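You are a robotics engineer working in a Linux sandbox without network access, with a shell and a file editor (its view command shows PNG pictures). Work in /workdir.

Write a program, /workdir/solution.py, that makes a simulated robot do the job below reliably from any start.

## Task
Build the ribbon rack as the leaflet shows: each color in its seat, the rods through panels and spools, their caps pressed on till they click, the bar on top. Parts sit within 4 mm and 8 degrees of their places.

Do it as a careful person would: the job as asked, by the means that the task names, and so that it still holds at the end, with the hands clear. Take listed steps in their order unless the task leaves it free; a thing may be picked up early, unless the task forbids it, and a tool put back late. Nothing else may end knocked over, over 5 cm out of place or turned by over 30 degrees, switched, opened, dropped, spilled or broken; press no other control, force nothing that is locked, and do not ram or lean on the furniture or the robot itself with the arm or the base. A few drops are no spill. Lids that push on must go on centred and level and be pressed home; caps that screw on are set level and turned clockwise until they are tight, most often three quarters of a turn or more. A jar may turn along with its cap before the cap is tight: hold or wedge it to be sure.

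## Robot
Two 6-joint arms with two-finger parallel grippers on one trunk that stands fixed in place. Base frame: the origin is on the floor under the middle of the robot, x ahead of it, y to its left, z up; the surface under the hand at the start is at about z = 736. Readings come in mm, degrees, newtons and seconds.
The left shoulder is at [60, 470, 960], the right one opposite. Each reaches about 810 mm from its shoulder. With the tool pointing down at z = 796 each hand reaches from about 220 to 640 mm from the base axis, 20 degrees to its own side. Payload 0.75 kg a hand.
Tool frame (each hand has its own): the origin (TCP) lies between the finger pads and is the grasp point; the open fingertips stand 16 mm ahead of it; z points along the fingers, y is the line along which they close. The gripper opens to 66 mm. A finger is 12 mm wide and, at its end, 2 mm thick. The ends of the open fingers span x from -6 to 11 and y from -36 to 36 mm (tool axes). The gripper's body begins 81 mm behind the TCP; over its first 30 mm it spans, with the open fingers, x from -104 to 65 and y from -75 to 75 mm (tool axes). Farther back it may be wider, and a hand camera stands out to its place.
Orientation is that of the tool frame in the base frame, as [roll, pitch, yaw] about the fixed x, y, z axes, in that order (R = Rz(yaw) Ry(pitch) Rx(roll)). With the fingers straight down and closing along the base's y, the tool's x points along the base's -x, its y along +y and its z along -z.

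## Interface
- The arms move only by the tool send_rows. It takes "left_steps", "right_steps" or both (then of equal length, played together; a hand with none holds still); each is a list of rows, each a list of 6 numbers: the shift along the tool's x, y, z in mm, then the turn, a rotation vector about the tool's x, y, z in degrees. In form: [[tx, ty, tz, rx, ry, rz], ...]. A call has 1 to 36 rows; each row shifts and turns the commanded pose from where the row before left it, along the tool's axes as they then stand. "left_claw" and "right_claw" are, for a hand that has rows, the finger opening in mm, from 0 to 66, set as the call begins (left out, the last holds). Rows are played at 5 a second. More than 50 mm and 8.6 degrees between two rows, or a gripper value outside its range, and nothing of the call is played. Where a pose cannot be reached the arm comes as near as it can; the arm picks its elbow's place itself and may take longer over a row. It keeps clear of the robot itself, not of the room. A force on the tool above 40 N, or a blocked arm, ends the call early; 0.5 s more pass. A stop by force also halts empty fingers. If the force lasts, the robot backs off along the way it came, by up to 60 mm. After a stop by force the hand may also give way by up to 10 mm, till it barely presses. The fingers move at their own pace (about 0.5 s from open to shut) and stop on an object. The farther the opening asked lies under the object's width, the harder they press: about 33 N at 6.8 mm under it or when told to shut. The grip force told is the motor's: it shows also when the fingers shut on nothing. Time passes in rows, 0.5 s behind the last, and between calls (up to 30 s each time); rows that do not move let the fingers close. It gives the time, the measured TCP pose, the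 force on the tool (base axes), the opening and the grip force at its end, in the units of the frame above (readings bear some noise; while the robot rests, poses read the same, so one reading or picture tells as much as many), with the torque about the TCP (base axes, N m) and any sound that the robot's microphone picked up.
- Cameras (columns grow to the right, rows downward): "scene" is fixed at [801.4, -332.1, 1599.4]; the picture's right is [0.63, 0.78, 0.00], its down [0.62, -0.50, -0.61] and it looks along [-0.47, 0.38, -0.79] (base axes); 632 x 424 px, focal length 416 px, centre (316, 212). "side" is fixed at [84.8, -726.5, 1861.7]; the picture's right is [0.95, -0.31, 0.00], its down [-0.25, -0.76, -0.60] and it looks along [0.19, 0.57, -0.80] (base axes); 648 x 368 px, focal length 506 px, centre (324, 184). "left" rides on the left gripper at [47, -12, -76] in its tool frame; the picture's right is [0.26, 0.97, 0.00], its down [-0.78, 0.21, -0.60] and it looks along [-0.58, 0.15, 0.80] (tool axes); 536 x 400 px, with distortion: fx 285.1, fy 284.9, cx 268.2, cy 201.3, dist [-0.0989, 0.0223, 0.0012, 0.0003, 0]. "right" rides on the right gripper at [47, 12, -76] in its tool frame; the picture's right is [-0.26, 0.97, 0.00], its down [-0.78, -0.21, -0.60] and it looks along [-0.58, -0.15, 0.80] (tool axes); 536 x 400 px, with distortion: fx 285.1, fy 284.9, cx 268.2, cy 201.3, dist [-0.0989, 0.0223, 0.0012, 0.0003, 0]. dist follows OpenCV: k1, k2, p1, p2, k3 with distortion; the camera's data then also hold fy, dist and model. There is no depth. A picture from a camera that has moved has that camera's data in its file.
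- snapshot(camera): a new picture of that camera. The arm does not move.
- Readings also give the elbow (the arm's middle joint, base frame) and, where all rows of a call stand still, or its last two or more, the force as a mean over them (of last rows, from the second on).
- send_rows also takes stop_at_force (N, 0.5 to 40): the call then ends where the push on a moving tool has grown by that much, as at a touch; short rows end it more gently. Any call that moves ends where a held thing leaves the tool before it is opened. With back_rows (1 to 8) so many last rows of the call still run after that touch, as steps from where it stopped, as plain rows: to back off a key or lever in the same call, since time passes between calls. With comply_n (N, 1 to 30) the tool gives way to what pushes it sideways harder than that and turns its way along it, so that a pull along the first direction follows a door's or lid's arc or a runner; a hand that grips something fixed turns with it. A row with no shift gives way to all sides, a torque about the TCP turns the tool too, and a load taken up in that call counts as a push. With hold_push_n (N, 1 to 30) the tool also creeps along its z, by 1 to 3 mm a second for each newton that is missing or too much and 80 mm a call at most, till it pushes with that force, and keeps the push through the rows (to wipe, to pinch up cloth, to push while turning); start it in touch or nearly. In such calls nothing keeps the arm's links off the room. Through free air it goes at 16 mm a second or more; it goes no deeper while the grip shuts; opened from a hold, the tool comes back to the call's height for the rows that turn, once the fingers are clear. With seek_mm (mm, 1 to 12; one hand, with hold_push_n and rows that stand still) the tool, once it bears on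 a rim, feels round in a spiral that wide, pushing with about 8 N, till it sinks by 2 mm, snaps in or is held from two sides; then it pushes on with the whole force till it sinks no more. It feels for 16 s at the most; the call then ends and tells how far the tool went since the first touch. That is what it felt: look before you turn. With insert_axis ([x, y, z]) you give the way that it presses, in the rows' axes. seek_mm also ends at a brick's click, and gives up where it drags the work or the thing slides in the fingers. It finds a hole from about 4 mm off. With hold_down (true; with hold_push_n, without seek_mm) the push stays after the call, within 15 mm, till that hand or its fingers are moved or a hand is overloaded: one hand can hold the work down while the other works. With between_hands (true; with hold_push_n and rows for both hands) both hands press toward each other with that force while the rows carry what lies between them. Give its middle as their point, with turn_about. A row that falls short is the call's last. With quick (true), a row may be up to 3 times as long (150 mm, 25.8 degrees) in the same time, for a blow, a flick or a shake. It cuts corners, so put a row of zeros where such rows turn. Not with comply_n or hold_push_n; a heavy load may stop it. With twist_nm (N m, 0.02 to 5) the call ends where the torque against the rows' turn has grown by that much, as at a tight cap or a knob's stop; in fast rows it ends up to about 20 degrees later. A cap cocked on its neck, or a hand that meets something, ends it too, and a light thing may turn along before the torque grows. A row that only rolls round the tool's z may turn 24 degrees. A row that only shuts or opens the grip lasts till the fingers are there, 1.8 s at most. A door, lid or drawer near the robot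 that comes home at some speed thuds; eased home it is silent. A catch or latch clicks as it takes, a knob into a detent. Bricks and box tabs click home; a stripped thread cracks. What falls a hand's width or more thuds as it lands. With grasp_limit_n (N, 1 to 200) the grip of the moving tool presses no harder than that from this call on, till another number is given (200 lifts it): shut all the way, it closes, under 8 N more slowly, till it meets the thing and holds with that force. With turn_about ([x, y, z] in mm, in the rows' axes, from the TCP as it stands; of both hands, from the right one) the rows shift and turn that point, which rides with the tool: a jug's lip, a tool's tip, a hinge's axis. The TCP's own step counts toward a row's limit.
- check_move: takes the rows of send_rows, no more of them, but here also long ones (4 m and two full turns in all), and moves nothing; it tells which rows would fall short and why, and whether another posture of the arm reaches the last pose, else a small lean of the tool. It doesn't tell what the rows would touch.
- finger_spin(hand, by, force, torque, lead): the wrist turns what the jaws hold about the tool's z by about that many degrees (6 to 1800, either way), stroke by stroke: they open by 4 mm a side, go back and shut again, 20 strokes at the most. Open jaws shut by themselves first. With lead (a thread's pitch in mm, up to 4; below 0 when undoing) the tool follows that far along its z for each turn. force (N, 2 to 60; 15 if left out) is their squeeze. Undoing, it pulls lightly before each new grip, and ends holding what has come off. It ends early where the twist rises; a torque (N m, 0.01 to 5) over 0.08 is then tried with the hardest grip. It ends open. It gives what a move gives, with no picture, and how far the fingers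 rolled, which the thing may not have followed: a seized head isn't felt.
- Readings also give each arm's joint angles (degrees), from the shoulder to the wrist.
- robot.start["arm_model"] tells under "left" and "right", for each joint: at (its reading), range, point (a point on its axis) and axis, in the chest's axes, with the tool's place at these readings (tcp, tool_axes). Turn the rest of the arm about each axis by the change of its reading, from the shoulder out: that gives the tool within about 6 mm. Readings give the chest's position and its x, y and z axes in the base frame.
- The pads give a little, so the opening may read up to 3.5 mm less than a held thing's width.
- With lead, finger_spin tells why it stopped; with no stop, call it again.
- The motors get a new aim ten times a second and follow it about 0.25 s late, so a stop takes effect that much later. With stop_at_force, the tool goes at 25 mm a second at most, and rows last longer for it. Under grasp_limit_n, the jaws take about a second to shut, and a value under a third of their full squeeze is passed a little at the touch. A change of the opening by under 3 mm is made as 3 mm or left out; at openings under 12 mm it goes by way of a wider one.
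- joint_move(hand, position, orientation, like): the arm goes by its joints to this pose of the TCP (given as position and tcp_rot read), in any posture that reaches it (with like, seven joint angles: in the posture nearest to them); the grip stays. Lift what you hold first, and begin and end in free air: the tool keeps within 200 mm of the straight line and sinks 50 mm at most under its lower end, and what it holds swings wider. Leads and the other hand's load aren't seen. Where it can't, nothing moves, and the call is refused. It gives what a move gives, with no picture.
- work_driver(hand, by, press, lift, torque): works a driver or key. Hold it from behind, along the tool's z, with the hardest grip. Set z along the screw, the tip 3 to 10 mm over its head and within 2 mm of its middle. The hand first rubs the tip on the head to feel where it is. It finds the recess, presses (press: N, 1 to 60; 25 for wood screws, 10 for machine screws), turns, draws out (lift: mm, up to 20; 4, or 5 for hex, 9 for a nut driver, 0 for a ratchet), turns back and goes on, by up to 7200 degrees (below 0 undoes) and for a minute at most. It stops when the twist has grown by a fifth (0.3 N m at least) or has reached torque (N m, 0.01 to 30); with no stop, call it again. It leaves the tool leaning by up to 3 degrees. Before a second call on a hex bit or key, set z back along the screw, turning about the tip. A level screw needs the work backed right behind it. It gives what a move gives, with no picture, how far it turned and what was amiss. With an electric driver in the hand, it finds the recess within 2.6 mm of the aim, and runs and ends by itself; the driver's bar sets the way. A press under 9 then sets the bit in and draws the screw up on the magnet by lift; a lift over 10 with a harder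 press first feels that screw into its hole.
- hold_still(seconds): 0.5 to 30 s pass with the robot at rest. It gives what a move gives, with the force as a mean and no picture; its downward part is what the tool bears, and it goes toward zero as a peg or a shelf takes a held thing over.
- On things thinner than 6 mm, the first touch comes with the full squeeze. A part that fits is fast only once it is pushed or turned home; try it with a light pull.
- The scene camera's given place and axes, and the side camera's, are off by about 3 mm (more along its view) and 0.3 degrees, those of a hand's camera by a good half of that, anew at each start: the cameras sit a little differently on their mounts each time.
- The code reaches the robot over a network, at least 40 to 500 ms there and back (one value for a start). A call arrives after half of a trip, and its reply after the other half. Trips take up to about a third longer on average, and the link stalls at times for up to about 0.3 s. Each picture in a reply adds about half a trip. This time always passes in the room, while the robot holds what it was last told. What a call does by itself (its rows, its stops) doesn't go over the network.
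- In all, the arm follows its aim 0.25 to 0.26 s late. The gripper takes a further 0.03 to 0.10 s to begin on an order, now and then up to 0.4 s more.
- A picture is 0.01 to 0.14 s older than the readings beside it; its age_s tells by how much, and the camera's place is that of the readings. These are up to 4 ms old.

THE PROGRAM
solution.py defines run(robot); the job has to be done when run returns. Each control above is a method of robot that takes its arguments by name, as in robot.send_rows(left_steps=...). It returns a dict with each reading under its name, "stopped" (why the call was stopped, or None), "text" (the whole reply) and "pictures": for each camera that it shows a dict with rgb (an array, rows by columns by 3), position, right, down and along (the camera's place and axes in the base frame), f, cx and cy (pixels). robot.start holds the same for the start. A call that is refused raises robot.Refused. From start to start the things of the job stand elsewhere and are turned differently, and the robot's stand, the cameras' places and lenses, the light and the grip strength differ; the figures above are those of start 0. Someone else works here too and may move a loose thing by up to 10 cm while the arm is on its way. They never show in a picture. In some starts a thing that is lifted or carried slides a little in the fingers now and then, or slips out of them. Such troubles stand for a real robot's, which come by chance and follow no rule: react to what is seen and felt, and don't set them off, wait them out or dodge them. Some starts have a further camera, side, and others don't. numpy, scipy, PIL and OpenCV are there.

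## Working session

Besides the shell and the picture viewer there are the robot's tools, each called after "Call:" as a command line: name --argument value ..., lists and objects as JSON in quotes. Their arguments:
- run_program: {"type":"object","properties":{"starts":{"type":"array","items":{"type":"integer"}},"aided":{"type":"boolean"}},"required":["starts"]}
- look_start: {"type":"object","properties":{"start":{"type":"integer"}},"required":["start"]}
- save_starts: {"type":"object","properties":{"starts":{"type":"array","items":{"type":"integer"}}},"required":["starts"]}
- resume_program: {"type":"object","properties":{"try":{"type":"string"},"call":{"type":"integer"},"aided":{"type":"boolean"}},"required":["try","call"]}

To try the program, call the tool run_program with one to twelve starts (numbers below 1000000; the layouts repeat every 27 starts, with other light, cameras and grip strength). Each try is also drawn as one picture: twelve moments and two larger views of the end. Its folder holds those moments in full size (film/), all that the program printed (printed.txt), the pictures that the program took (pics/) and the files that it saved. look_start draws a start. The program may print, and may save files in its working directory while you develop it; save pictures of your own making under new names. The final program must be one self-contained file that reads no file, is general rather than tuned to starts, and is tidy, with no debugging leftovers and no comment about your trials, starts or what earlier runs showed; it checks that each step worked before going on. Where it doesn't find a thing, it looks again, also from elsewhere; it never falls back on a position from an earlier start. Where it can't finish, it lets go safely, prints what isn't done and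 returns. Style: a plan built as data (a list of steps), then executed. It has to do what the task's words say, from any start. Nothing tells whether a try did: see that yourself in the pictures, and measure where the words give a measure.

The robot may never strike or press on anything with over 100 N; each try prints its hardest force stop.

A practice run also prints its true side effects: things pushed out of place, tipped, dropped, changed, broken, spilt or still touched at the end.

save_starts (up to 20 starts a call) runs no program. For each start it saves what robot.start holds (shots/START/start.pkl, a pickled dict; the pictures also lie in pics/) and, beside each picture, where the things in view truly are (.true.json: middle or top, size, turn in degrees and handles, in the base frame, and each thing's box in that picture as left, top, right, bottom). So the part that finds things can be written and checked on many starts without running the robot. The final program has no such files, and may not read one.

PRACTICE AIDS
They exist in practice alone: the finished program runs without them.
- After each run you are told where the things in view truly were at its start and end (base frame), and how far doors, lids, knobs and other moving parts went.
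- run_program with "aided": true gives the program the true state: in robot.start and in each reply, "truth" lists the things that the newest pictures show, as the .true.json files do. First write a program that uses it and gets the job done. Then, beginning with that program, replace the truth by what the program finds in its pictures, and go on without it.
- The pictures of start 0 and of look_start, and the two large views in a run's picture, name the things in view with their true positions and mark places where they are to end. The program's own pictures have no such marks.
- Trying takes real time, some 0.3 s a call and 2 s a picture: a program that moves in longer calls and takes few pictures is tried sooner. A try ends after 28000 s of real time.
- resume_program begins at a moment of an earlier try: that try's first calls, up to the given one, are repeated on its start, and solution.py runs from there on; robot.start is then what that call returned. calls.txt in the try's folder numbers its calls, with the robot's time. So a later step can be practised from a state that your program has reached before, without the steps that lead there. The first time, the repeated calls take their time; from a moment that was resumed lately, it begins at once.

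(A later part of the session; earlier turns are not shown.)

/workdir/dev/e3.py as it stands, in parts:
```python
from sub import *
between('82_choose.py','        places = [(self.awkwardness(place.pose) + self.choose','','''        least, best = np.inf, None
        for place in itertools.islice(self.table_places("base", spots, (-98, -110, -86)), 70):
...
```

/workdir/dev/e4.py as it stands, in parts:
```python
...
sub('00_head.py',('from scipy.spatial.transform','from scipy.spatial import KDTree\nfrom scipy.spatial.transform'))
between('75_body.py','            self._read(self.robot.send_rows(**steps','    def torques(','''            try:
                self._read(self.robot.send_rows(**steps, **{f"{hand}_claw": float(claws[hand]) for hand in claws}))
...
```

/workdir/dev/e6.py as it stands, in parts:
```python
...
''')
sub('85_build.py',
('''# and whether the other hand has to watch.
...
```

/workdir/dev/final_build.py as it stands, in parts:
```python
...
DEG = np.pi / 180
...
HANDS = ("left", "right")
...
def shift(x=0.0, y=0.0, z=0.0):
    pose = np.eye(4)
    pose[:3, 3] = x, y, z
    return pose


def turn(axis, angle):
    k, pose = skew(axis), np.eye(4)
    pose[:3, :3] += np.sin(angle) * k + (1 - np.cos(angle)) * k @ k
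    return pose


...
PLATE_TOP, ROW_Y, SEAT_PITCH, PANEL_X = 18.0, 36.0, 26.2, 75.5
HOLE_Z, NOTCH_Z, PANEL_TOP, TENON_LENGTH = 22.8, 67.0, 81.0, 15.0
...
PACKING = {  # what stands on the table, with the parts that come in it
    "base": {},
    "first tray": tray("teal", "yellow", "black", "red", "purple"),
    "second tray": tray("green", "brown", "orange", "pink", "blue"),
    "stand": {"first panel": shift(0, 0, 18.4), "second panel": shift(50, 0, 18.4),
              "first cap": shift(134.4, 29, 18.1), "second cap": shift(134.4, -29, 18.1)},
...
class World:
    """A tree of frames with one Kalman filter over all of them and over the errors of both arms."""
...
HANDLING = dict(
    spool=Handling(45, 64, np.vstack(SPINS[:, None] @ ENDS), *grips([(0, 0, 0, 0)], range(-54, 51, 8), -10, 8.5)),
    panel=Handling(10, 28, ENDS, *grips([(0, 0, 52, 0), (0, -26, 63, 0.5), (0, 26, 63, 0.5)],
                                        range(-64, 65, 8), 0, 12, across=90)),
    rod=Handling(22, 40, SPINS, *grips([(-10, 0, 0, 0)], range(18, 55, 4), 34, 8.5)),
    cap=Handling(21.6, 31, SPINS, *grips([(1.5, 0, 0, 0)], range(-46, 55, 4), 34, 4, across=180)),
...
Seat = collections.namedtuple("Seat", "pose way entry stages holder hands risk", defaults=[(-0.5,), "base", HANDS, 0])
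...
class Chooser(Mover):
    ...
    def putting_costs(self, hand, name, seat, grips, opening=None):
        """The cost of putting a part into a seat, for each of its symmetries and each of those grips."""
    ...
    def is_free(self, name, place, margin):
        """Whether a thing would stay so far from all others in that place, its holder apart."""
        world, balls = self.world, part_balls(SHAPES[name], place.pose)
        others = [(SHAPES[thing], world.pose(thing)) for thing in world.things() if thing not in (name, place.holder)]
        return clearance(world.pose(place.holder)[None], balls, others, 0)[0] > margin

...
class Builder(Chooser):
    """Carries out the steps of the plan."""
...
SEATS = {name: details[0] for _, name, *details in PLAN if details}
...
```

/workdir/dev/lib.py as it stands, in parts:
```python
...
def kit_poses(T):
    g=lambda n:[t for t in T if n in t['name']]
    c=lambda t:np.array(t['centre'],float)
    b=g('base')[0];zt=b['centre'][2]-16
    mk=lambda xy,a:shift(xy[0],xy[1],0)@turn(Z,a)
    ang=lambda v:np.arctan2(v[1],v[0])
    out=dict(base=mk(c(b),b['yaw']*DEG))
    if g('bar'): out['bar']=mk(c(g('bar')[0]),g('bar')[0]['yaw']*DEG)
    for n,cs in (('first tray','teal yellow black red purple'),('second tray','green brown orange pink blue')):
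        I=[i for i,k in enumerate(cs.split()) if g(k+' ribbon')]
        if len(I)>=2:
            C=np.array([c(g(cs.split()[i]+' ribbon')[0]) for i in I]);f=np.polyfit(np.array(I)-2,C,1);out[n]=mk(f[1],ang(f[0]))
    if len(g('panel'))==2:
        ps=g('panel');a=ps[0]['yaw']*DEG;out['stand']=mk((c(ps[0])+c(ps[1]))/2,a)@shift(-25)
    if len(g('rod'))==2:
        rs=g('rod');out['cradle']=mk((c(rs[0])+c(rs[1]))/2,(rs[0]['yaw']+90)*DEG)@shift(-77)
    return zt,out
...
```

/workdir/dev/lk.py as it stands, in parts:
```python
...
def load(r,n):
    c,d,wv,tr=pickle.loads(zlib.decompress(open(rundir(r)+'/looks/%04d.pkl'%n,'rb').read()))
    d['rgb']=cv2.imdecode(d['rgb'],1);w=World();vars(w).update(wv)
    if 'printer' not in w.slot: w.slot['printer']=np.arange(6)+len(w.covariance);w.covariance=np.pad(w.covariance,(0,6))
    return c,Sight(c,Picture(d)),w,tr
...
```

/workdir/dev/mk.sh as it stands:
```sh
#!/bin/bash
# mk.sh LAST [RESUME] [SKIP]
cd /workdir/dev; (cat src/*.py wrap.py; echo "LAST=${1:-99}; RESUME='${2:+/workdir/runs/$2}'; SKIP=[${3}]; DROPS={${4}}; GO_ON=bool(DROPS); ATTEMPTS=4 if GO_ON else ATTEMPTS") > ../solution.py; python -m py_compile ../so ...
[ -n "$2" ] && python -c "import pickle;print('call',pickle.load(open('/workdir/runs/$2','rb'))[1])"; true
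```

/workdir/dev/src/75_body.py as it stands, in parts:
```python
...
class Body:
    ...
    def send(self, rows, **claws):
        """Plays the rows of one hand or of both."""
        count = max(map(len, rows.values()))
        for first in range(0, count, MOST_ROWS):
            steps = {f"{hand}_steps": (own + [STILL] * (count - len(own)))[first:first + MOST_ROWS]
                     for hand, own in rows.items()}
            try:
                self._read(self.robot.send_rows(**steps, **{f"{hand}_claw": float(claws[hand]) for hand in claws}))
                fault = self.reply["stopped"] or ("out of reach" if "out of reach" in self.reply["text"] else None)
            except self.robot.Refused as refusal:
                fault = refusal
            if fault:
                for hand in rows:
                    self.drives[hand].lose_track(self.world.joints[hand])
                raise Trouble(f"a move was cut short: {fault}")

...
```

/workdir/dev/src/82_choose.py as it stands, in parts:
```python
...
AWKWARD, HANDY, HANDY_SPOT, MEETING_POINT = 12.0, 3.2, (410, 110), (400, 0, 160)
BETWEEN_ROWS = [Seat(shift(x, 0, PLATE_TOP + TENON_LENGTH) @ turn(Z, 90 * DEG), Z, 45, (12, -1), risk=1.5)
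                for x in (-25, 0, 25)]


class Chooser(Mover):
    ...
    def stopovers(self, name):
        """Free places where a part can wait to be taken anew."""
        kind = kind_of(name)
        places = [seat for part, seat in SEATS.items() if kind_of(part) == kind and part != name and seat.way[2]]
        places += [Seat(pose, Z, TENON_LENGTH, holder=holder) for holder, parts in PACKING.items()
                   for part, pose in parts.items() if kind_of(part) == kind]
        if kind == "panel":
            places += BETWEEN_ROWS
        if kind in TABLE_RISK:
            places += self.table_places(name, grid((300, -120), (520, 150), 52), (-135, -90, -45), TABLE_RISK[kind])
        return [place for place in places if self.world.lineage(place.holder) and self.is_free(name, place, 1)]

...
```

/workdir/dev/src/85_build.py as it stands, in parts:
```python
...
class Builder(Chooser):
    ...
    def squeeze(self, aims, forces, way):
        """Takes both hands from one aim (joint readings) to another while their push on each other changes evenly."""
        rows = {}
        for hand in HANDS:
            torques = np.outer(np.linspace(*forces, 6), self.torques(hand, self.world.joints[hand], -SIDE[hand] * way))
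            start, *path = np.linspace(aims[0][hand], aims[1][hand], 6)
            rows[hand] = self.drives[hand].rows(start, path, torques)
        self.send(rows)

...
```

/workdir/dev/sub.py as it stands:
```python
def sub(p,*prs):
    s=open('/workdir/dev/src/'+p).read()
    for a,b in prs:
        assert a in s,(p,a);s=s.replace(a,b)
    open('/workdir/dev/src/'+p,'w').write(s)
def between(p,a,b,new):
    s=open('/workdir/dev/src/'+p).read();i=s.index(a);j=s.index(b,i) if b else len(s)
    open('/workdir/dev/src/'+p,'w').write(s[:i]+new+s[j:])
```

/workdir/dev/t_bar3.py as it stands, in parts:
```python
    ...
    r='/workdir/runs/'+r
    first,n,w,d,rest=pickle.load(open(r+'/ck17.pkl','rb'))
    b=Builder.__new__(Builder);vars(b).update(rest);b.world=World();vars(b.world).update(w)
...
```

```bash
cd /workdir/dev; cat src/60_sight.py
```

```text
# ---------------------------------------------------------------------------------------------------
# Seeing

WORK_AREA = np.array([[170, -750], [760, 1000]])
TONES = np.array([[1, 1, 1], [1, 0, -1], [-1, 2, -1]]) / [[3], [2], [4]]  # brightness and two kinds of hue
# The share of an outline that a picture bears out, the share that is in view, the weight of the edges that agree.
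Fit = collections.namedtuple("Fit", "match in_view evidence world")


def in_work_area(points):
    return np.all((points[..., :2] > WORK_AREA[0]) & (points[..., :2] < WORK_AREA[1]), -1)


def grid(low, high, step):
    return np.stack(np.meshgrid(np.arange(low[0], high[0], step), np.arange(low[1], high[1], step)), -1)


TABLE_SPOTS = np.insert(grid(*WORK_AREA, 10).reshape(-1, 2), 2, 0, axis=1)
SPOT_TREE = KDTree(TABLE_SPOTS)


def spots_under(name, pose):
    """Which of TABLE_SPOTS lie under a thing in that pose on the table, or next to it."""
    sides = ConvexHull(apply(pose, SHAPES[name].corners)[:, :2]).equations
    return np.all(TABLE_SPOTS[:, :2] @ sides[:, :2].T + sides[:, 2] < 10, 1)


def fair_shares(stuffs):
    """Weights for samples that give small patches of a colour a say."""
    weights = np.bincount(stuffs)[stuffs] ** -0.5
    return weights / weights.sum()


def surface_samples(pieces, random):
    """Points, normals and stuffs on (shape, pose) pieces that stand on the table, and on the table round them."""
    corners = np.vstack([apply(pose, shape.corners) for shape, pose in pieces])
    middle, size = (corners.min(0) + corners.max(0)) / 2, np.linalg.norm(np.ptp(corners, axis=0)) / 2 + 20
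    rays = unit(np.insert(grid((-size, -size), (size, size), 2.5), 2, 3000, axis=-1))
    flat, found = rays.reshape(-1, 3), []
    for slant, side in ((45, 45), (45, 135), (45, 225), (45, 315), (0, 0)):
        eye = shift(*middle) @ turn(Z, side * DEG) @ turn(X, np.pi - slant * DEG) @ shift(z=-3000)
        depth, owner, stuff, normal = cast([(shape, inverse(eye) @ pose) for shape, pose in pieces], flat)
        depth[owner < 0] = eye[2, 3] / flat[owner < 0, 2]
        samples = np.c_[apply(eye, flat * depth[:, None]), normal @ eye[:3, :3].T + np.outer(owner < 0, Z), stuff]
        found.append(samples[(owner >= 0) & np.isin(stuff, PAINTED)])
    away = cv2.distanceTransform((owner < 0).reshape(rays.shape[:2]).astype(np.uint8), cv2.DIST_L2, 3).ravel()
    found, around = np.vstack(found), samples[(away > 2) & (away < 6)]
    chosen = np.vstack([random.choice(found, 130, p=fair_shares(found[:, 6].astype(int))), random.choice(around, 50)])
    return chosen[:, :3], chosen[:, 3:6], chosen[:, 6].astype(int)


class Sight:
    """Compares one picture with a world, and corrects the world by it."""

    def __init__(self, camera, picture):
        self.frame, self.picture = f"{camera} camera", picture
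        self.random = np.random.default_rng(0)
        self.likeness = None

    def _scene(self, world):
        names = [*HANDS, *world.things()]
        to_camera = inverse(world.pose(self.frame))
        return names, [(world.shape(name), to_camera @ world.pose(name)) for name in names]

    def _outline(self, world, wanted):
        """The outline of the wanted things, which of them each point belongs to, and the points' weights."""
        names, scene = self._scene(world)
        numbers = [names.index(name) for name in wanted]
        outline = Outline(self.picture, scene, numbers, spacing=3)
        member = np.argmax(outline.owner[:, None] == numbers, 1)
        weight = np.where(outline.bold, 0.15, 0.05)
        return outline, member, weight / np.maximum(1, np.bincount(member, weight, len(wanted)) / 25)[member]

    def _window(self, world, names, margin=0):
        """The corners of the part of the picture that those things lie in."""
        pixels = np.vstack([self.picture.project(apply(world.pose(name, self.frame), world.shape(name).corners))
                            for name in names])
        return np.clip([pixels.min(0) - margin, pixels.max(0) + margin], 0, self.picture.size - 1)

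    def fit(self, world, wanted):
        """Lays the wanted things' outlines on the picture's edges."""
        wanted = [name for name in wanted if np.ptp(self._window(world, [name]), axis=0).min() > 2]
        if not wanted:
            return
        own = world.slopes(self.frame)
        to_camera = adjoint(inverse(world.pose(self.frame)))
        motions = np.array([to_camera @ (world.slopes(name) - own) for name in wanted])
        modes = world.modes(np.vstack(motions * np.repeat([1, 100], 3)[:, None]))
        motions, step, information = motions @ modes, np.zeros(modes.shape[1]), None
        for attempt in range(4):
            outline, member, weight = self._outline(world, wanted)
            if len(member) < 12:
                break
            slopes = np.einsum("ni,nij->nj", outline.slopes(), motions[member])
            spread = np.percentile(np.linalg.norm(slopes, axis=1), 80) if attempt == 0 else 1.5
            offsets, worth = outline.search(int(np.clip(3 * spread, 5, 60)))
            offsets += (slopes @ step)[:, None]
            if spread > 2:
                better, information, _ = best_step(slopes, offsets, worth, weight, self.random)
            else:
                better, information, _ = settle(slopes, offsets, worth, weight, step, spread + 0.5)
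            world.correct(modes @ (better - step))
            moved, step = np.abs(slopes @ (better - step)).max(), better
            if moved < 1.5:
                break
        if information is not None:
            world.learn(modes, information)

    def edge_match(self, world, wanted):
        """How well the picture bears out the things' outlines."""
        outline, _, weight = self._outline(world, wanted)
        if not outline.outer.any():
            return Fit(0, 0, 0, world)
        offsets, worth = outline.search(4)
        votes = np.sum(worth * np.exp(-0.5 * (offsets / 1.1) ** 2), 1)
        matched = np.minimum(1, votes / np.where(outline.bold, 0.7, 0.4))
        return Fit(np.average(matched, weights=weight * outline.outer), outline.share_in_view, matched @ weight, world)

    def tried_fit(self, world, name, spread, about=np.eye(4), start=np.zeros(6)):
        """Fits a thing with all on it in a copy of the world, after a step and a loosening in the axes of a pose."""
        trial = world.copy()
        trial.local[name] = rigid(trial.local[name] @ about @ from_step(start) @ inverse(about))
        trial.loosen(name, spread, about)
        self.fit(trial, trial.things(name))
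        return self.edge_match(trial, trial.things(name))

    def _on_level(self, world, pixels, height):
        """Where rays through the pixels meet the level of that height, in the table's frame."""
        eye = world.pose(self.frame, "table")
        rays = self.picture.rays(pixels) @ eye[:3, :3].T
        return eye[:3, 3] + rays * (eye[2, 3] - height) / np.maximum(-rays[..., 2:], 1e-3)

    def _light(self, world):
        """The colour that the table would have at each pixel, shadows included."""
        pixels = grid((4, 4), self.picture.size, 8)
        owner = cast(self._scene(world)[1], self.picture.rays(pixels.reshape(-1, 2)))[1].reshape(pixels.shape[:2])
        beside = cv2.dilate((owner >= len(HANDS)).astype(np.uint8), np.ones((7, 7))) > 0
        region = (beside if beside.sum() > 300 else in_work_area(self._on_level(world, pixels, 0))) & (owner < 0)
        seen = self.picture.colours(pixels) + 1
        sample = seen[region | ~region.any()]
        usual = np.median(sample[sample[:, 2] >= 0.65 * np.percentile(sample[:, 2], 90)], 0)
        shade = np.log(seen / usual)
        grey = np.all(np.abs(shade @ TONES.T + (0.25, 0, 0)) < (0.5, 0.1, 0.05), 2) & (owner < 0)
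        sums = cv2.GaussianBlur(np.insert(shade, 3, 1, axis=2) * grey[..., None], (0, 0), 4)
        return usual * np.exp(cv2.resize(sums[..., :3] / (sums[..., 3:] + 0.05), self.picture.size.tolist()))

    def _likeness(self, world):
        """For each stuff, a map from 0 to 1 of how much each pixel looks like it."""
        if self.likeness is None:
            relative = self.picture.rgb / self._light(world)
            tones = (np.log(relative * TABLE_LEVEL + DARK_LEVEL) @ TONES.T).astype(np.float32)
            costs = []
            for stuff, tone in zip(STUFFS, LOG_COLOURS @ TONES.T):
                hue = np.linalg.norm(tone[1:])
                spread = np.array([0.25 if stuff == "table" else 0.4, 0.04 + 0.22 * hue, 0.025 + 0.08 * hue])
                costs.append((tones - tone.astype(np.float32)) ** 2 @ (0.5 / spread ** 2) + np.log(spread.prod()))
            self.likeness = np.exp(np.minimum(np.min(costs, 0), -1.0) - costs).astype(np.float32)
            for stuff, alike in (("white", "paper"), ("table", "white"), ("paper", "table")):
                own = self.likeness[STUFFS.index(stuff)]
                np.maximum(own, 0.9 * self.likeness[STUFFS.index(alike)], out=own)
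        return self.likeness

    def colour_match(self, world, wanted):
        """How well the things' colours are where they should be, and how bare the table is round them (0 to 1)."""
        names, scene = self._scene(world)
        low, high = self._window(world, wanted, margin=10).astype(int)
        stride = 1 + int(np.sqrt(np.prod(high - low)) / 70)
        pixels = grid(low, high + 1, stride)
        _, owner, stuff, _ = cast(scene, self.picture.rays(pixels.reshape(-1, 2)))
        likeness = self._likeness(world)[stuff, pixels[..., 1].ravel(), pixels[..., 0].ravel()]
        own = np.isin(owner, [names.index(name) for name in wanted])
        away = cv2.distanceTransform((~own).reshape(pixels.shape[:2]).astype(np.uint8), cv2.DIST_L2, 3).ravel()
        own &= np.isin(stuff, PAINTED)
        around = (owner < 0) & (away > 2.5 / stride) & (away < 6 / stride + 1)
        return (likeness[own] @ fair_shares(stuff[own]) if own.any() else 0.0,
                likeness[around].mean() if around.any() else 1.0)

    def bar_shift(self, world):
        """How many more mm of the bar's top would look like wood, were the bar shifted along its length."""
        names, scene = self._scene(world)
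        along = np.arange(-BAR_END - 25, BAR_END + 26)
        points = apply(world.pose("bar", self.frame), np.outer(along, X) + 17 * Z)
        pixels, owner = self.picture.project(points), cast(scene, unit(points))[1]
        in_sight = self.picture.shows(pixels) & (owner == np.where(np.abs(along) < BAR_END, names.index("bar"), -1))
        column, row = np.clip(pixels + 0.5, 0, self.picture.size - 1).astype(int).T
        warmth = np.log((self.picture.rgb[row, column] + 1) / self._light(world)[row, column]) @ TONES[1]
        wooden = np.convolve(in_sight * np.sign(warmth - 0.2), np.abs(along) < BAR_END, "same")
        return wooden.max() - wooden[len(along) // 2]

    def bareness(self, world):
        """For each of TABLE_SPOTS: above 0 if it looks like the bare table, below 0 if not, 0 if it is out of sight."""
        pixels = self.picture.project(apply(world.pose("table", self.frame), TABLE_SPOTS))
        nearest = np.clip(pixels + 0.5, 0, self.picture.size - 1).astype(int)
        in_sight = self.picture.shows(pixels) & (cast(self._scene(world)[1], self.picture.rays(nearest))[1] < 0)
        return in_sight * (cv2.blur(self._likeness(world)[TABLE], (3, 3))[nearest[:, 1], nearest[:, 0]] - 0.6)

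    def likely_places(self, world, pieces, odds):
        """Up to three poses on the table for pieces that are not yet in the world, given odds for TABLE_SPOTS."""
        points, normals, stuffs = surface_samples(pieces, self.random)
        inside = stuffs != TABLE
        pixels = grid((0, 0), self.picture.size, 3)
        likeness, eye = self._likeness(world), world.pose(self.frame, "table")
        _, owner, stuff, _ = cast(self._scene(world)[1], self.picture.rays(pixels.reshape(-1, 2)))
        as_expected = likeness[stuff, pixels[..., 1].ravel(), pixels[..., 0].ravel()] > 0.1
        taken = ((owner >= 0) & (as_expected | (owner < len(HANDS)))).reshape(pixels.shape[:2])

        def scores(places):
            turns = Rotation.from_rotvec(places[:, 2:] * Z).as_matrix().transpose(0, 2, 1)
            at = points @ turns + (places * (1, 1, 0))[:, None]
            facing = np.maximum(np.sum(normals @ turns * unit(eye[:3, 3] - at[:, :1]), -1), 1e-3)
            seen = self.picture.project(apply(inverse(eye), at))
            column, row = np.clip(seen + 0.5, 0, self.picture.size - 1).astype(int).transpose(2, 0, 1)
            good = np.where(self.picture.shows(seen) & ~taken[row // 3, column // 3],
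                            likeness[stuffs, row, column], np.where(inside, 0.2, 0.7))
            return (np.average(good[:, inside], 1, facing[:, inside]) * (0.1 + 0.9 * good[:, ~inside].mean(1) ** 2)
                    * in_work_area(places) * odds[SPOT_TREE.query(places * (1, 1, 0))[1]])

        def turned_round(places):
            across = points[:, 0].min() + points[:, 0].max()
            return places + np.c_[across * np.cos(places[:, 2]), across * np.sin(places[:, 2]), [np.pi] * len(places)]

        seeds = []
        for sample in np.flatnonzero(inside)[:24]:
            spots = self._on_level(world, pixels, points[sample, 2])
            worth = likeness[stuffs[sample], ::3, ::3] ** 2 * (in_work_area(spots) & ~taken) + 1e-9
            spots = self.random.choice(spots.reshape(-1, 3), 300, p=worth.ravel() / worth.sum())
            turns = Rotation.from_rotvec(self.random.uniform(-np.pi, np.pi, (300, 1)) * Z)
            seeds.append(np.c_[(spots - turns.apply(points[sample]))[:, :2], turns.as_rotvec()[:, 2]])
        places, lever = np.vstack(seeds), np.array([1, 1, np.abs(points[:, :2]).max()])
        values = scores(places)
        for count, scatter in ((400, 14), (300, 10), (200, 8), (100, 6), (100, 4), (60, 3)):
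            places = places[np.argsort(-values)[:count]]
            places[count // 2:] = turned_round(places[:count // 2])
            tries = places + np.insert(self.random.normal(0, scatter, (9, count, 3)), 0, 0, axis=0) / lever
            tried = scores(tries.reshape(-1, 3)).reshape(10, count)
            places, values = tries[tried.argmax(0), np.arange(count)], tried.max(0)
        best = []
        while len(best) < 3 and values.max() > 0.15:
            place = places[values.argmax()]
            best.append(shift(*place[:2]) @ turn(Z, place[2]))
            values[(np.linalg.norm((places - place)[:, :2], axis=1) < 35) & (np.cos(places[:, 2] - place[2]) > 0.8)] = 0
        return best

    def supposing(self, world, name, pose, propped=False):
        """A copy of the world that has the thing in about that pose on the table, or propped up over it."""
        guess = world.copy()
        guess.put(name, "table", pose, play(0, 0))
        guess.loosen(name, play((80, 80, 0), (0, 0, 20)) + propped * play(12 * Z, (12, 12, 0)),
                     inverse(pose) @ shift(*pose[:3, 3]))
        guess.tie(name, self.frame, guess.pose(name, self.frame), play(12, 8))
        return guess

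    def guesses(self, world, name, restings, homes, odds):
        """Copies of the world that have the thing somewhere on the table, or in one of its (holder, pose) homes."""
        for resting in restings:
            pieces = [(SHAPES[name], resting)] + [(SHAPES[part], resting @ world.local[part])
                                                  for part in SHAPES if world.parent.get(part) == name]
            for place in self.likely_places(world, pieces, odds):
                yield self.supposing(world, name, place @ resting)
        for (holder, pose), spread in itertools.product(homes, (SEATED, play(4, 6))):
            if world.lineage(holder):
                guess = world.copy()
                guess.put(name, holder, pose, free_play(name, spread))
                yield guess

    def judge(self, guess, name):
        """Fits a thing in a guessed world, and tells how well the picture bears it out (0 to 1)."""
        self.fit(guess, guess.things(name))
        edges, in_view, *_ = self.edge_match(guess, guess.things(name))
        colours, bare = self.colour_match(guess, guess.things(name))
        return edges * colours * (bare ** 2 * in_view if guess.parent[name] == "table" else min(1, 3 * in_view))
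```

View /workdir/runs/065_start153/film.png

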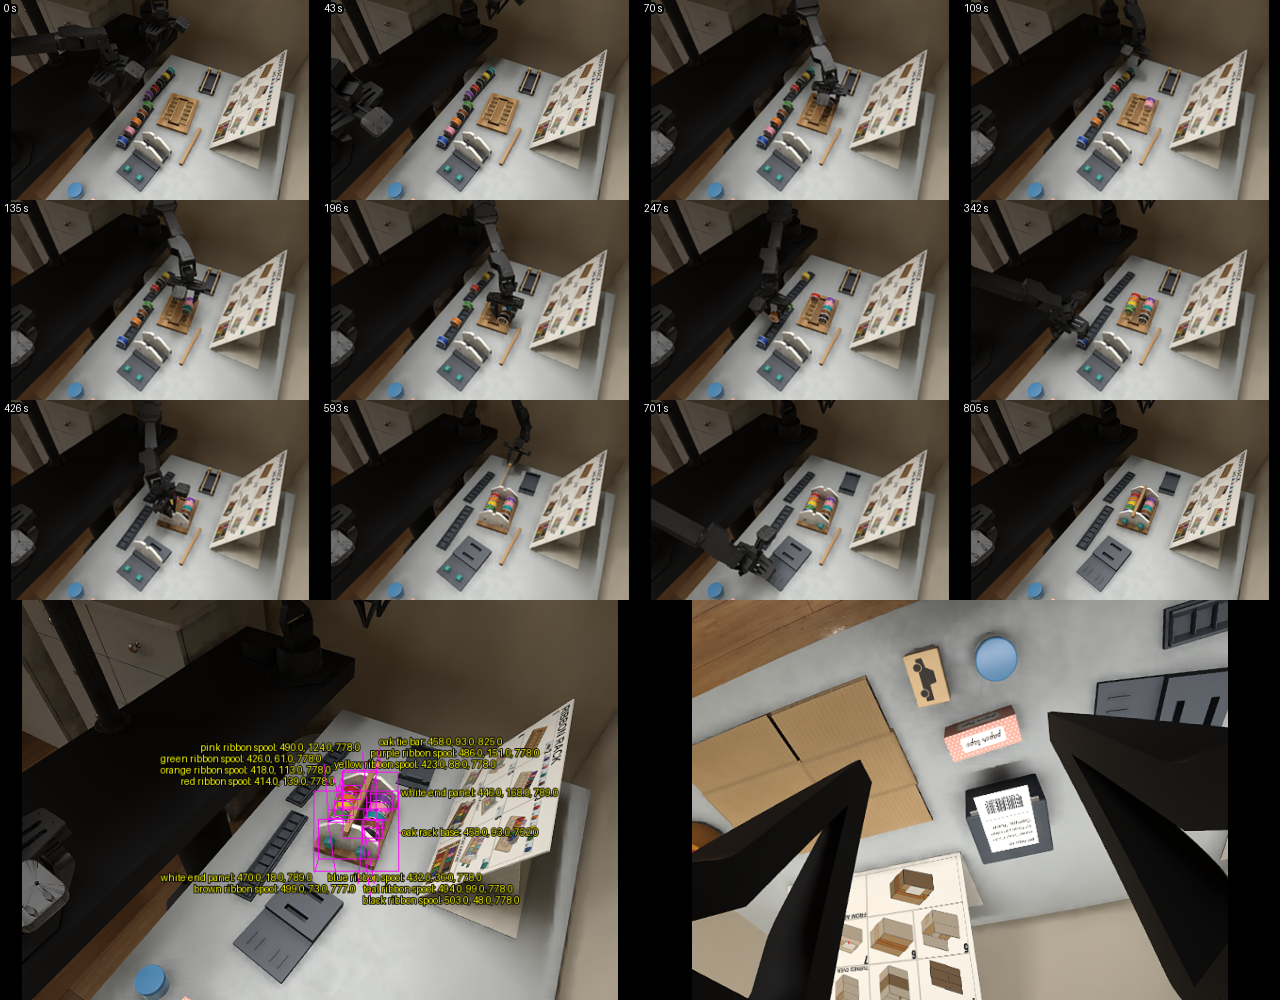

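```bash
cd /workdir/dev; export OMP_NUM_THREADS=1 OPENBLAS_NUM_THREADS=1; cat > t_bar4.py <<'E'
from lib import *
import pickle,os
def note(*a): pass
for r in sys.argv[1:]:
    r='/workdir/runs/'+r
    first,n,w,d,rest=pickle.load(open(r+'/ck17.pkl','rb'))
    b=Builder.__new__(Builder);vars(b).update(rest);b.world=World();vars(b.world).update(w)
    b.setbacks=0;H=HANDLING['bar'];S=SEATS['bar']
    for nme in PACKING:
        if nme in b.world.parent:
            P=b.world.pose(nme);print(nme,P[:3,3],np.arctan2(P[1,0],P[0,0])/DEG)
    for holder,pose in (('first tray',shift(z=12.5)),('second tray',shift(z=12.5)),('cradle',shift(78,0,21.8)),('stand',shift(25,0,17.5)@turn(Z,90*DEG))):
        s=Seat(pose,Z,20,(-2,),holder)
        print(holder,b.is_free('bar',s,1),{h:float(np.min(b.putting_costs(h,'bar',s,H.grips)+H.grip_costs).round(1)) for h in HANDS})
E
python t_bar4.py 065_start153 047_start72
```

```text
base [458.9   94.14 738.24] -80.39306953222697
first tray [294.99 199.78 738.24] -90.662614588539
second tray [334.38 -66.21 738.24] -85.70457898065948
stand [ 467.81 -115.68  738.24] -95.96914725886906
cradle [496.06 436.71 738.24] -81.97430367711075
bar [583.6  -31.35 738.24] 90.9247230140526
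printer [ 571.24 -431.31  738.24] 2.7075714987717894
first tray True {'left': 0.1, 'right': 1.5}
second tray True {'left': 0.1, 'right': 0.1}
cradle True {'left': 0.2, 'right': inf}
stand True {'left': inf, 'right': 0.1}
base [459.16  93.64 747.47] -80.47943286942507
first tray [294.52 200.25 747.47] -90.1794309538829
second tray [333.93 -65.26 747.47] -85.76058241558717
stand [ 467.71 -115.38  747.47] -95.4070877410721
cradle [496.23 436.65 747.47] -82.05162657195804
bar [583.61 -31.27 747.47] 90.95831253918988
printer [ 571.18 -432.72  747.47] 2.7544557229834847
first tray True {'left': 0.1, 'right': 1.4}
second tray True {'left': 0.1, 'right': 0.1}
cradle True {'left': 0.2, 'right': inf}
stand True {'left': inf, 'right': 0.1}
```

```bash
cd /workdir/dev; export OMP_NUM_THREADS=1 OPENBLAS_NUM_THREADS=1; PYTHONPATH=. python - <<'E'
from sub import *
sub('75_body.py',('''                for hand in rows:
                    self.drives[hand].lose_track''','''                for hand in HANDS:
                    self.drives[hand].lose_track'''))
sub('82_choose.py',('''BETWEEN_ROWS = [Seat(shift(x, 0, PLATE_TOP + TENON_LENGTH) @ turn(Z, 90 * DEG), Z, 45, (12, -1), risk=1.5)
                for x in (-25, 0, 25)]
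''','''PERCHES = dict(  # a panel can wait between the rows of spools, the bar on the dividers of an empty tray
    panel=[Seat(shift(x, 0, PLATE_TOP + TENON_LENGTH) @ turn(Z, 90 * DEG), Z, 45, (12, -1), risk=1.5)
           for x in (-25, 0, 25)],
    bar=[Seat(shift(z=12.5), Z, 10, holder=holder) for holder in ("first tray", "second tray")])
'''),('''        if kind == "panel":
            places += BETWEEN_ROWS
''','''        places += PERCHES.get(kind, [])
'''))
sub('85_build.py',('''                else:
                    return
                miss =''','''                else:
                    return
                if name == "bar" and stage < 0 and attempt >= 2:  # nearly home, it is better judged and taken anew
                    break
                miss ='''))
E
python t_bar3.py $(ls -d ../runs/0[4-6]*/ck17.pkl | xargs -n1 dirname | xargs -n1 basename) 2>&1 | cut -c1-220; ./mk.sh 99 065_start153/ck17.pkl
```

```text
041_start51 0.37 left base x 1.0 lean 8 elbow [64, 58] strain 0.1 fin {'left': 0.1, 'right': 8.2} take {'left': 0.2, 'right': inf} stops 4 0.4s
042_start55 0.65 left base x -22.0 lean 8 elbow [58, 52] strain 0.0 fin {'left': 0.1, 'right': 1.4} take {'left': 0.5, 'right': inf} stops 8 0.2s
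043_start57 0.27 left base x 3.0 lean 0 elbow [112, 108] strain 0.1 fin {'left': 0.2, 'right': inf} take {'left': 0.1, 'right': inf} stops 12 0.3s
044_start52 2.14 right base x -23.0 lean 16 elbow [55, 49] strain 0.1 fin {'left': 0.3, 'right': 0.3} take {'left': inf, 'right': 1.6} stops 8 0.2s
045_start52 2.14 right base x -23.0 lean 16 elbow [55, 49] strain 0.1 fin {'left': 0.3, 'right': 0.3} take {'left': inf, 'right': 1.6} stops 8 0.2s
046_start56 4.05 right base x -82.0 lean 24 elbow [51, 46] strain 0.3 fin {'left': 0.1, 'right': 1.5} take {'left': 8.6, 'right': 3.4} stops 7 1.1s
047_start64 6.31 left base x -50.0 lean 32 elbow [90, 86] strain 0.1 fin {'left': 0.1, 'right': 0.8} take {'left': 3.8, 'right': inf} stops 5 0.7s
047_start65 1.77 left base x -48.0 lean 24 elbow [77, 73] strain 0.1 fin {'left': 0.3, 'right': 5.4} take {'left': 1.3, 'right': inf} stops 18 0.1s
047_start66 2.25 right base x -46.0 lean 16 elbow [60, 54] strain 0.1 fin {'left': 0.5, 'right': 0.5} take {'left': inf, 'right': 1.9} stops 14 0.1s
047_start67 1.13 left base x -25.0 lean 24 elbow [82, 77] strain 0.0 fin {'left': 0.1, 'right': 2.9} take {'left': 0.9, 'right': inf} stops 16 0.2s
047_start68 0.36 left base x -0.0 lean 16 elbow [81, 77] strain 0.1 fin {'left': 0.1, 'right': 4.7} take {'left': 0.2, 'right': inf} stops 8 0.2s
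047_start69 0.72 left base x -23.0 lean 16 elbow [60, 55] strain 0.1 fin {'left': 0.3, 'right': 0.8} take {'left': 0.1, 'right': inf} stops 5 0.5s
047_start70 0.77 left base x -23.0 lean 16 elbow [85, 81] strain 0.1 fin {'left': 0.1, 'right': 0.6} take {'left': 0.4, 'right': inf} stops 4 0.2s
047_start71 1.13 left base x -46.0 lean 16 elbow [86, 81] strain 0.1 fin {'left': 0.1, 'right': 2.4} take {'left': 1.0, 'right': inf} stops 5 0.2s
047_start72 4.48 right second tray x -25.0 lean 24 elbow [106, 104] strain 0.1 fin {'left': 0.1, 'right': 4.7} take {'left': inf, 'right': 1.4} stops 2 0.5s
047_start73 3.87 right table x 3.0 lean 0 elbow [69, 67] strain 0.0 fin {'left': 0.8, 'right': 3.1} take {'left': 5.7, 'right': 0.1} stops 9 1.6s
047_start74 2.59 right base x -46.0 lean 16 elbow [60, 54] strain 0.1 fin {'left': 0.1, 'right': 0.5} take {'left': 5.4, 'right': 2.4} stops 6 0.2s
047_start75 0.75 left base x -23.0 lean 16 elbow [62, 57] strain 0.0 fin {'left': 0.3, 'right': 10.8} take {'left': 0.2, 'right': inf} stops 13 0.5s
048_start73 3.87 right table x 3.0 lean 0 elbow [69, 67] strain 0.0 fin {'left': 0.8, 'right': 3.1} take {'left': 5.7, 'right': 0.1} stops 9 1.7s
054_start131 0.15 right base x 1.0 lean 8 elbow [60, 54] strain 0.0 fin {'left': 0.5, 'right': 0.1} take {'left': 0.0, 'right': 0.0} stops 10 0.5s
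058_start136 0.63 left base x -22.0 lean 8 elbow [59, 53] strain 0.0 fin {'left': 0.1, 'right': 1.4} take {'left': 0.5, 'right': inf} stops 8 0.2s
065_start153 4.52 right second tray x -25.0 lean 24 elbow [106, 105] strain 0.2 fin {'left': 0.1, 'right': 5.2} take {'left': inf, 'right': 1.4} stops 2 0.5s
065_start155 1.24 left base x -23.0 lean 16 elbow [97, 93] strain 0.1 fin {'left': 0.1, 'right': 1.8} take {'left': 1.0, 'right': inf} stops 6 0.2s
065_start156 0.76 left base x -23.0 lean 16 elbow [62, 56] strain 0.0 fin {'left': 0.3, 'right': 12.9} take {'left': 0.2, 'right': inf} stops 14 0.5s
065_start162 0.21 right base x 3.0 lean 0 elbow [69, 63] strain 0.0 fin {'left': 1.0, 'right': 0.1} take {'left': inf, 'right': 0.2} stops 12 0.3s
call 451
```

Call:
resume_program --try "065_start153" --call 451 --aided true

```text
start 153: the program ran to its end; ended at 844 s after 59 calls; force stops 0; side effects: none; picture: runs/069_start153/film.png
truly, at the start (base frame, mm): oak rack base middle [458.0, 93.0, 752.0], turned -81.0 degrees; red ribbon spool middle [293.0, 147.0, 765.0], turned 179.0 degrees; orange ribbon spool middle [331.0, -66.0, 765.0], turned -176.0 degrees; yellow ribbon spool middle [294.0, 251.0, 765.0], turned 179.0 degrees; green ribbon spool middle [324.0, 38.0, 765.0], turned -176.0 degrees; blue ribbon spool middle [339.0, -169.0, 765.0], turned -176.0 degrees; purple ribbon spool middle [292.0, 95.0, 765.0], turned 179.0 degrees; pink ribbon spool middle [335.0, -117.0, 765.0], turned -176.0 degrees; teal ribbon spool middle [295.0, 303.0, 765.0], turned 179.0 degrees; brown ribbon spool middle [328.0, -14.0, 765.0], turned -176.0 degrees; black ribbon spool middle [294.0, 199.0, 765.0], turned 179.0 degrees; white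 end panel middle [465.0, -116.0, 789.0], turned -96.0 degrees; white end panel middle [460.0, -166.0, 789.0], turned -96.0 degrees; wooden rod middle [480.0, 355.0, 756.0], turned -173.0 degrees; wooden rod middle [531.0, 361.0, 756.0], turned -173.0 degrees; oak tie bar middle [580.0, -33.0, 745.0], turned -89.0 degrees
truly, at the end (base frame, mm): oak rack base middle [458.0, 93.0, 752.0], turned -81.0 degrees; red ribbon spool middle [414.0, 139.0, 778.0], turned 9.0 degrees; orange ribbon spool middle [418.0, 113.0, 778.0], turned 9.0 degrees; yellow ribbon spool middle [423.0, 88.0, 778.0], turned 9.0 degrees; green ribbon spool middle [426.0, 61.0, 778.0], turned 9.0 degrees; blue ribbon spool middle [432.0, 36.0, 778.0], turned 9.0 degrees; purple ribbon spool middle [486.0, 151.0, 778.0], turned 9.0 degrees; pink ribbon spool middle [490.0, 124.0, 778.0], turned -171.0 degrees; teal ribbon spool middle [494.0, 99.0, 778.0], turned 9.0 degrees; brown ribbon spool middle [499.0, 73.0, 777.0], turned 9.0 degrees; black ribbon spool middle [503.0, 48.0, 778.0], turned 9.0 degrees; white end panel middle [447.0, 167.0, 789.0], turned -81.0 degrees; white end panel middle [471.0, 18.0, 789.0], turned -81.0 degrees; wooden rod middle [423.0, 91.0, 777.0], turned -171.0 degrees; wooden rod middle [494.0, 102.0, 777.0], turned -171.0 degrees; oak tie bar middle [459.0, 92.0, 825.0], turned -81.0 degrees
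```

```bash
cd /workdir; grep -v " mv " runs/069_start153/log.txt | cut -c1-200; cat runs/064_start156/printed.txt; sed -n '640,830p' runs/064_start156/calls.txt | cut -c1-150 | awk 'NR%1==0' | head -5
```

```text
[451] STEP 17 set_in ['bar'] real 820 t 742.30
[451] choice 4.52 right second tray [ 0.   0.  12.5] lean 24.00
[454]    pursue bar [0.94 0.94] 0.76 [ 0.78  0.12 -0.54 -0.1  -0.19 -0.05]
[454]    pursue bar [0.93 0.93] 0.76 [ 0.21 -0.1  -0.17 -0.01 -0.05  0.04]
[456]    pursue bar [0.96 0.96] 0.74 [ 0.51 -0.35 -0.16 -0.09 -0.09  0.07]
[457]   align [0.2  1.22 0.57] [ 0.2  -1.22 -0.57]
[458]   align [0.1  0.29 0.86] [ 0.1  -0.29 -0.86]
[459] grasp bar 11.20 26.30
[461]    pursue bar [0.87 0.87 0.  ] 0.36 [ 0.01 -0.43 -0.11 -1.23 -0.45 -0.12]
[461] in hand [ 0.01 -0.43 -0.11 -1.23 -0.45 -0.12]
[462] watch [ 75  15 220] 1.15
[464]    pursue second tray [0.94 0.94] 0.96 [-0.14 -0.9  -0.92 -0.18  0.04 -0.01]
[464]    pursue bar [0.84 0.84 0.  ] 0.73 [ 0.91 -0.95  0.23 -0.91  0.49 -0.02]
[465]    pursue bar [0.91 0.91 0.  ] 0.36 [ 0.01  0.36 -0.24  0.87  0.07 -0.1 ]
[465]    pursue second tray [1. 1.] 0.14 [-0.57  0.44 -0.17  0.09  0.04 -0.09]
[467]    pursue second tray [0.77 0.77] 0.73 [-0.   -0.1  -0.01 -0.    0.01 -0.02]
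[467]    pursue bar [0.57 0.57 2.  ] 0.74 [-0.1   0.2  -0.22 -0.01  0.15  0.  ]
[468]    pursue bar [0.6 0.6 0. ] 0.36 [ 0.01 -0.07 -0.25  0.17  0.34 -0.08]
[468]    pursue second tray [0.94 0.94] 0.17 [-0.12 -0.06 -0.06 -0.07 -0.02  0.11]
[469]   align [0.05 0.42 0.19] [0.05 0.33 0.17]
[471]    pursue second tray [0.79 0.79] 0.62 [ 0.03 -0.29 -0.01  0.    0.   -0.1 ]
[471]    pursue bar [0.71 0.71 2.  ] 0.73 [ 0.11  0.08 -0.14 -0.2   0.04 -0.04]
[472]    pursue bar [0.85 0.85 0.  ] 0.36 [ 0.   -0.06  0.03  0.31  0.12 -0.02]
[472]    pursue second tray [0.95 0.95] 0.20 [-0.22  0.33  0.08 -0.1  -0.04  0.09]
[472]  stage -0.50 [-0.83  0.48  1.28] [ 0.4   0.15 -0.06]
[476]    pursue second tray [0.91 0.91] 0.71 [-0.21  0.27 -0.22 -0.4   0.01  0.01]
[476]    pursue bar [0.96 0.96] 0.77 [ 0.12 -0.58  0.52 -1.73 -0.15 -0.12]
[476] seated bar [-0.12  0.58  0.49] 1.74 (0.96 0.77) (0.71 0.98)
[476] choice 0.20 left base [ 0.   0.  79.6] lean 8.00
[479]    pursue second tray [0.89 0.89] 0.69 [-0.32  0.1  -0.07 -0.1   0.08 -0.07]
[479]    pursue bar [0.88 0.88] 0.73 [-0.04 -0.1  -0.21  0.01  0.    0.  ]
[481]    pursue second tray [0.8 0.8] 0.59 [ 0.19 -0.01 -0.19 -0.05  0.04  0.06]
[482]   align [0.15 0.27 0.5 ] [-0.15  0.27 -0.5 ]
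[483] grasp bar 11.20 25.70
[485]    pursue bar [0.62 0.62 0.  ] 0.49 [-0.12  0.32 -1.1   0.76 -0.33 -0.07]
[485]    pursue second tray [0.98 0.98] 0.19 [-1.01 -0.58  0.67 -0.01  0.04 -0.  ]
[485] in hand [-0.13  0.32 -1.07  0.76 -0.33 -0.07]
[486] watch [ 75  35 190] 0.52
[488]    pursue base [0.52 0.52] 0.97 [ 0.68 -0.91 -1.11 -0.22  0.03 -0.11]
[488]    pursue bar [0.73 0.73 2.  ] 0.80 [-1.13  1.03  1.24  0.06  0.2   0.22]
[489]    pursue bar [0.79 0.79 0.  ] 0.49 [-0.1  -0.56 -0.09 -0.32 -0.11 -0.22]
[489]    pursue base [0.77 0.77] 0.44 [-0.74  0.74  0.46  0.14  0.12  0.09]
[491]    pursue base [0.51 0.51] 0.96 [ 0.    0.08 -0.14 -0.   -0.   -0.02]
[491]    pursue bar [0.84 0.84 0.  ] 0.88 [-0.05  0.19 -0.05  0.04 -0.    0.  ]
[492]    pursue bar [0.77 0.77 0.  ] 0.48 [-0.01 -0.06 -0.05 -0.23  0.03  0.02]
[492]    pursue base [0.77 0.77] 0.41 [0.02 0.1  0.25 0.02 0.08 0.11]
[493]   align [0.04 0.24 1.06] [ 0.04 -0.13 -0.87]
[495]    pursue base [0.46 0.46] 0.89 [ 0.04  0.06 -0.04  0.01  0.   -0.15]
[495]    pursue bar [0.72 0.72 2.  ] 0.87 [-0.03 -0.06 -0.3   0.1   0.1  -0.08]
[496]    pursue bar [0.75 0.75 0.  ] 0.49 [ 0.01 -0.02 -0.05 -0.41  0.01  0.05]
[496]    pursue base [0.73 0.73] 0.40 [ 0.01  0.4  -0.15  0.03  0.1   0.18]
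[496]  stage 8 [-0.38 -0.1   6.86] [-0.27 -0.09  0.02]
[498]  rub 1 [ 5.15 -0.52  0.77]
[499]  rub -1 [-3.31  1.    0.73]
[500]  rub 1 [ 6.06 -0.29  0.65]
[501]  rub 0 [0.78 0.66 0.35]
[502]    pursue base [0.45 0.45] 0.86 [ 0.03 -0.03 -0.02  0.    0.   -0.12]
[502]    pursue bar [0.79 0.79 0.  ] 0.80 [ 0.12  0.35  0.03  0.06  0.22 -0.21]
[503]    pursue bar [0.75 0.75 0.  ] 0.47 [ 0.01 -0.03 -0.14 -0.36  0.04  0.11]
[503]    pursue base [0.71 0.71] 0.38 [-0.17  0.45 -0.05  0.09  0.14  0.16]
[503]  stage -0.50 [0.92 0.68 0.49] [-0.2  -0.06 -0.17]
[507]    pursue base [0.79 0.79] 0.70 [-0.14 -0.37  0.05 -0.25  0.06 -0.12]
[507]    pursue bar [0.91 0.91] 0.71 [ 0.13  0.35  0.29  0.32 -0.56 -0.08]
[507] seated bar [0.14 0.34 0.28] 0.65 (0.91 0.71) (0.62 0.83)
[508]    pursue base [0.52 0.52] 0.97 [ 0.04  0.01 -0.03  0.01  0.   -0.04]
[508]    pursue bar [0.87 0.87] 0.87 [ 0.06  0.46 -0.21  0.64 -0.11 -0.26]
[508] seated bar [ 0.06  0.44 -0.2 ] 0.71 (0.87 0.87) (0.26 1.00)
[510] END real 958
Trouble with the second panel: a move was cut short: stopped in row 7 (right hand): the held thing left the tool; the commanded pose is now the measured one
Trouble with the second panel: the second panel has slid in the fingers
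Trouble with the bar: the bar does not go in
Trouble with the bar: the bar is not where it was
Trouble with the bar: the bar is not where it was
Trouble with the bar: the bar is not where it was
Trouble with the bar: the bar is not where it was
Trouble with the bar: the bar is not where it was
Trouble with the bar: the bar is not where it was
Trouble with the bar: the bar is not where it was
Giving up: the bar is not in its place after 8 attempts. Not in place: bar
640 1142.2 s send_rows
641 1144.2 s send_rows
642 1146.1 s send_rows
643 1148.1 s send_rows
644 1148.2 s snapshot
```

```bash
cd /workdir; sed -n '700,760p' runs/064_start156/calls.txt | cut -c1-100 | paste - - - ; tail -3 runs/064_start156/calls.txt; cd dev; ./mk.sh 99 "fresh:17:728" 2>&1 | tail -1; tail -1 ../solution.py
```

```text
700 1267.9 s send_rows	701 1268.0 s snapshot	702 1268.8 s snapshot
703 1270.7 s send_rows	704 1273.1 s send_rows	705 1275.8 s send_rows
706 1281.4 s send_rows	707 1286.0 s send_rows	708 1289.8 s send_rows
709 1289.9 s snapshot	710 1290.6 s snapshot	711 1292.4 s send_rows
712 1293.8 s send_rows	713 1296.2 s send_rows	714 1297.2 s send_rows
715 1298.5 s send_rows	716 1300.9 s send_rows	717 1302.3 s send_rows
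718 1307.1 s send_rows	719 1309.1 s send_rows	720 1309.2 s snapshot
721 1311.3 s send_rows	722 1313.7 s send_rows	723 1315.0 s send_rows
724 1316.4 s send_rows	725 1318.8 s send_rows	726 1320.2 s send_rows
727 1324.6 s send_rows	728 1327.6 s send_rows	729 1327.7 s snapshot
730 1327.8 s snapshot	731 1327.9 s snapshot	732 1328.0 s snapshot
733 1361.0 s send_rows	734 1365.6 s send_rows	735 1365.7 s snapshot
736 1367.3 s send_rows	737 1369.7 s send_rows	738 1371.0 s send_rows
739 1372.4 s send_rows	740 1374.8 s send_rows	741 1376.1 s send_rows
742 1380.7 s send_rows	743 1383.8 s send_rows	744 1383.9 s snapshot
745 1384.0 s snapshot	746 1384.1 s snapshot	747 1384.2 s snapshot
748 1417.2 s send_rows	749 1422.1 s send_rows	750 1422.1 s snapshot
751 1423.8 s send_rows	752 1426.2 s send_rows	753 1427.5 s send_rows
754 1428.9 s send_rows	755 1431.3 s send_rows	756 1432.7 s send_rows
757 1437.5 s send_rows	758 1440.5 s send_rows	759 1440.5 s snapshot
760 1440.7 s snapshot		
816 1654.5 s send_rows
817 1659.0 s send_rows
818 1660.6 s send_rows
FileNotFoundError: [Errno 2] No such file or directory: '/workdir/runs/fresh:17:728'
LAST=99; RESUME='/workdir/runs/fresh:17:728'; SKIP=[]; DROPS={}; GO_ON=bool(DROPS); ATTEMPTS=4 if GO_ON else ATTEMPTS
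```

Call:
resume_program --try "064_start156" --call 728 --aided true

```text
start 156: the program crashed; ended at 1424 s after 56 calls; force stops 0; side effects: none; picture: runs/070_start156/film.png
truly, at the start (base frame, mm): oak rack base middle [509.0, 64.0, 757.0], turned -81.0 degrees; red ribbon spool middle [293.0, 72.0, 770.0], turned -171.0 degrees; orange ribbon spool middle [413.0, -178.0, 770.0], turned -173.0 degrees; yellow ribbon spool middle [277.0, 175.0, 770.0], turned -171.0 degrees; green ribbon spool middle [400.0, -75.0, 770.0], turned -173.0 degrees; blue ribbon spool middle [426.0, -281.0, 770.0], turned -173.0 degrees; purple ribbon spool middle [301.0, 20.0, 770.0], turned -171.0 degrees; pink ribbon spool middle [419.0, -229.0, 770.0], turned -173.0 degrees; teal ribbon spool middle [269.0, 226.0, 770.0], turned -171.0 degrees; brown ribbon spool middle [406.0, -126.0, 770.0], turned -173.0 degrees; black ribbon spool middle [285.0, 123.0, 770.0], turned -171.0 degrees; white end panel middle [538.0, -108.0, 794.0], turned -60.0 degrees; white end panel middle [564.0, -151.0, 794.0], turned -60.0 degrees; wooden rod middle [501.0, 366.0, 761.0], turned -175.0 degrees; wooden rod middle [553.0, 370.0, 761.0], turned -175.0 degrees; oak tie bar middle [386.0, 274.0, 750.0], turned -117.0 degrees
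truly, at the end (base frame, mm): oak rack base middle [522.0, 48.0, 757.0], turned -80.0 degrees; red ribbon spool middle [478.0, 94.0, 782.0], turned 10.0 degrees; orange ribbon spool middle [482.0, 68.0, 782.0], turned -171.0 degrees; yellow ribbon spool middle [486.0, 42.0, 782.0], turned -170.0 degrees; green ribbon spool middle [491.0, 16.0, 782.0], turned -170.0 degrees; blue ribbon spool middle [495.0, -10.0, 782.0], turned 10.0 degrees; purple ribbon spool middle [548.0, 106.0, 782.0], turned -170.0 degrees; pink ribbon spool middle [553.0, 80.0, 782.0], turned -170.0 degrees; teal ribbon spool middle [556.0, 54.0, 782.0], turned 10.0 degrees; brown ribbon spool middle [562.0, 29.0, 782.0], turned -170.0 degrees; black ribbon spool middle [565.0, 3.0, 782.0], turned 10.0 degrees; white end panel middle [509.0, 122.0, 794.0], turned -80.0 degrees; white end panel middle [535.0, -26.0, 794.0], turned 100.0 degrees; wooden rod middle [487.0, 46.0, 782.0], turned -170.0 degrees; oak tie bar middle [526.0, 49.0, 838.0], turned -77.0 degrees; teal rod cap middle [573.0, -35.0, 782.0], turned 10.0 degrees
Traceback (most recent call last):
  File "solution.py", line 2176, in run
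    b.search(['base', 'bar'] + ['stand', 'cradle'] * (first < 14), if_seen=['printer', 'stand', 'first tray', 'second tray', 'cradle'])
    ~~~~~~~~^^^^^^^^^^^^^^^^^^^^^^^^^^^^^^^^^^^^^^^^^^^^^^^^^^^^^^^^^^^^^^^^^^^^^^^^^^^^^^^^^^^^^^^^^^^^^^^^^^^^^^^^^^^^^^^^^^^^^^^^^^^
  File "solution.py", line 1524, in search
    raise Trouble("cannot find the " + ", ".join(name for name in names if not world.lineage(name)))
<run_path>.Trouble: cannot find the bar
```

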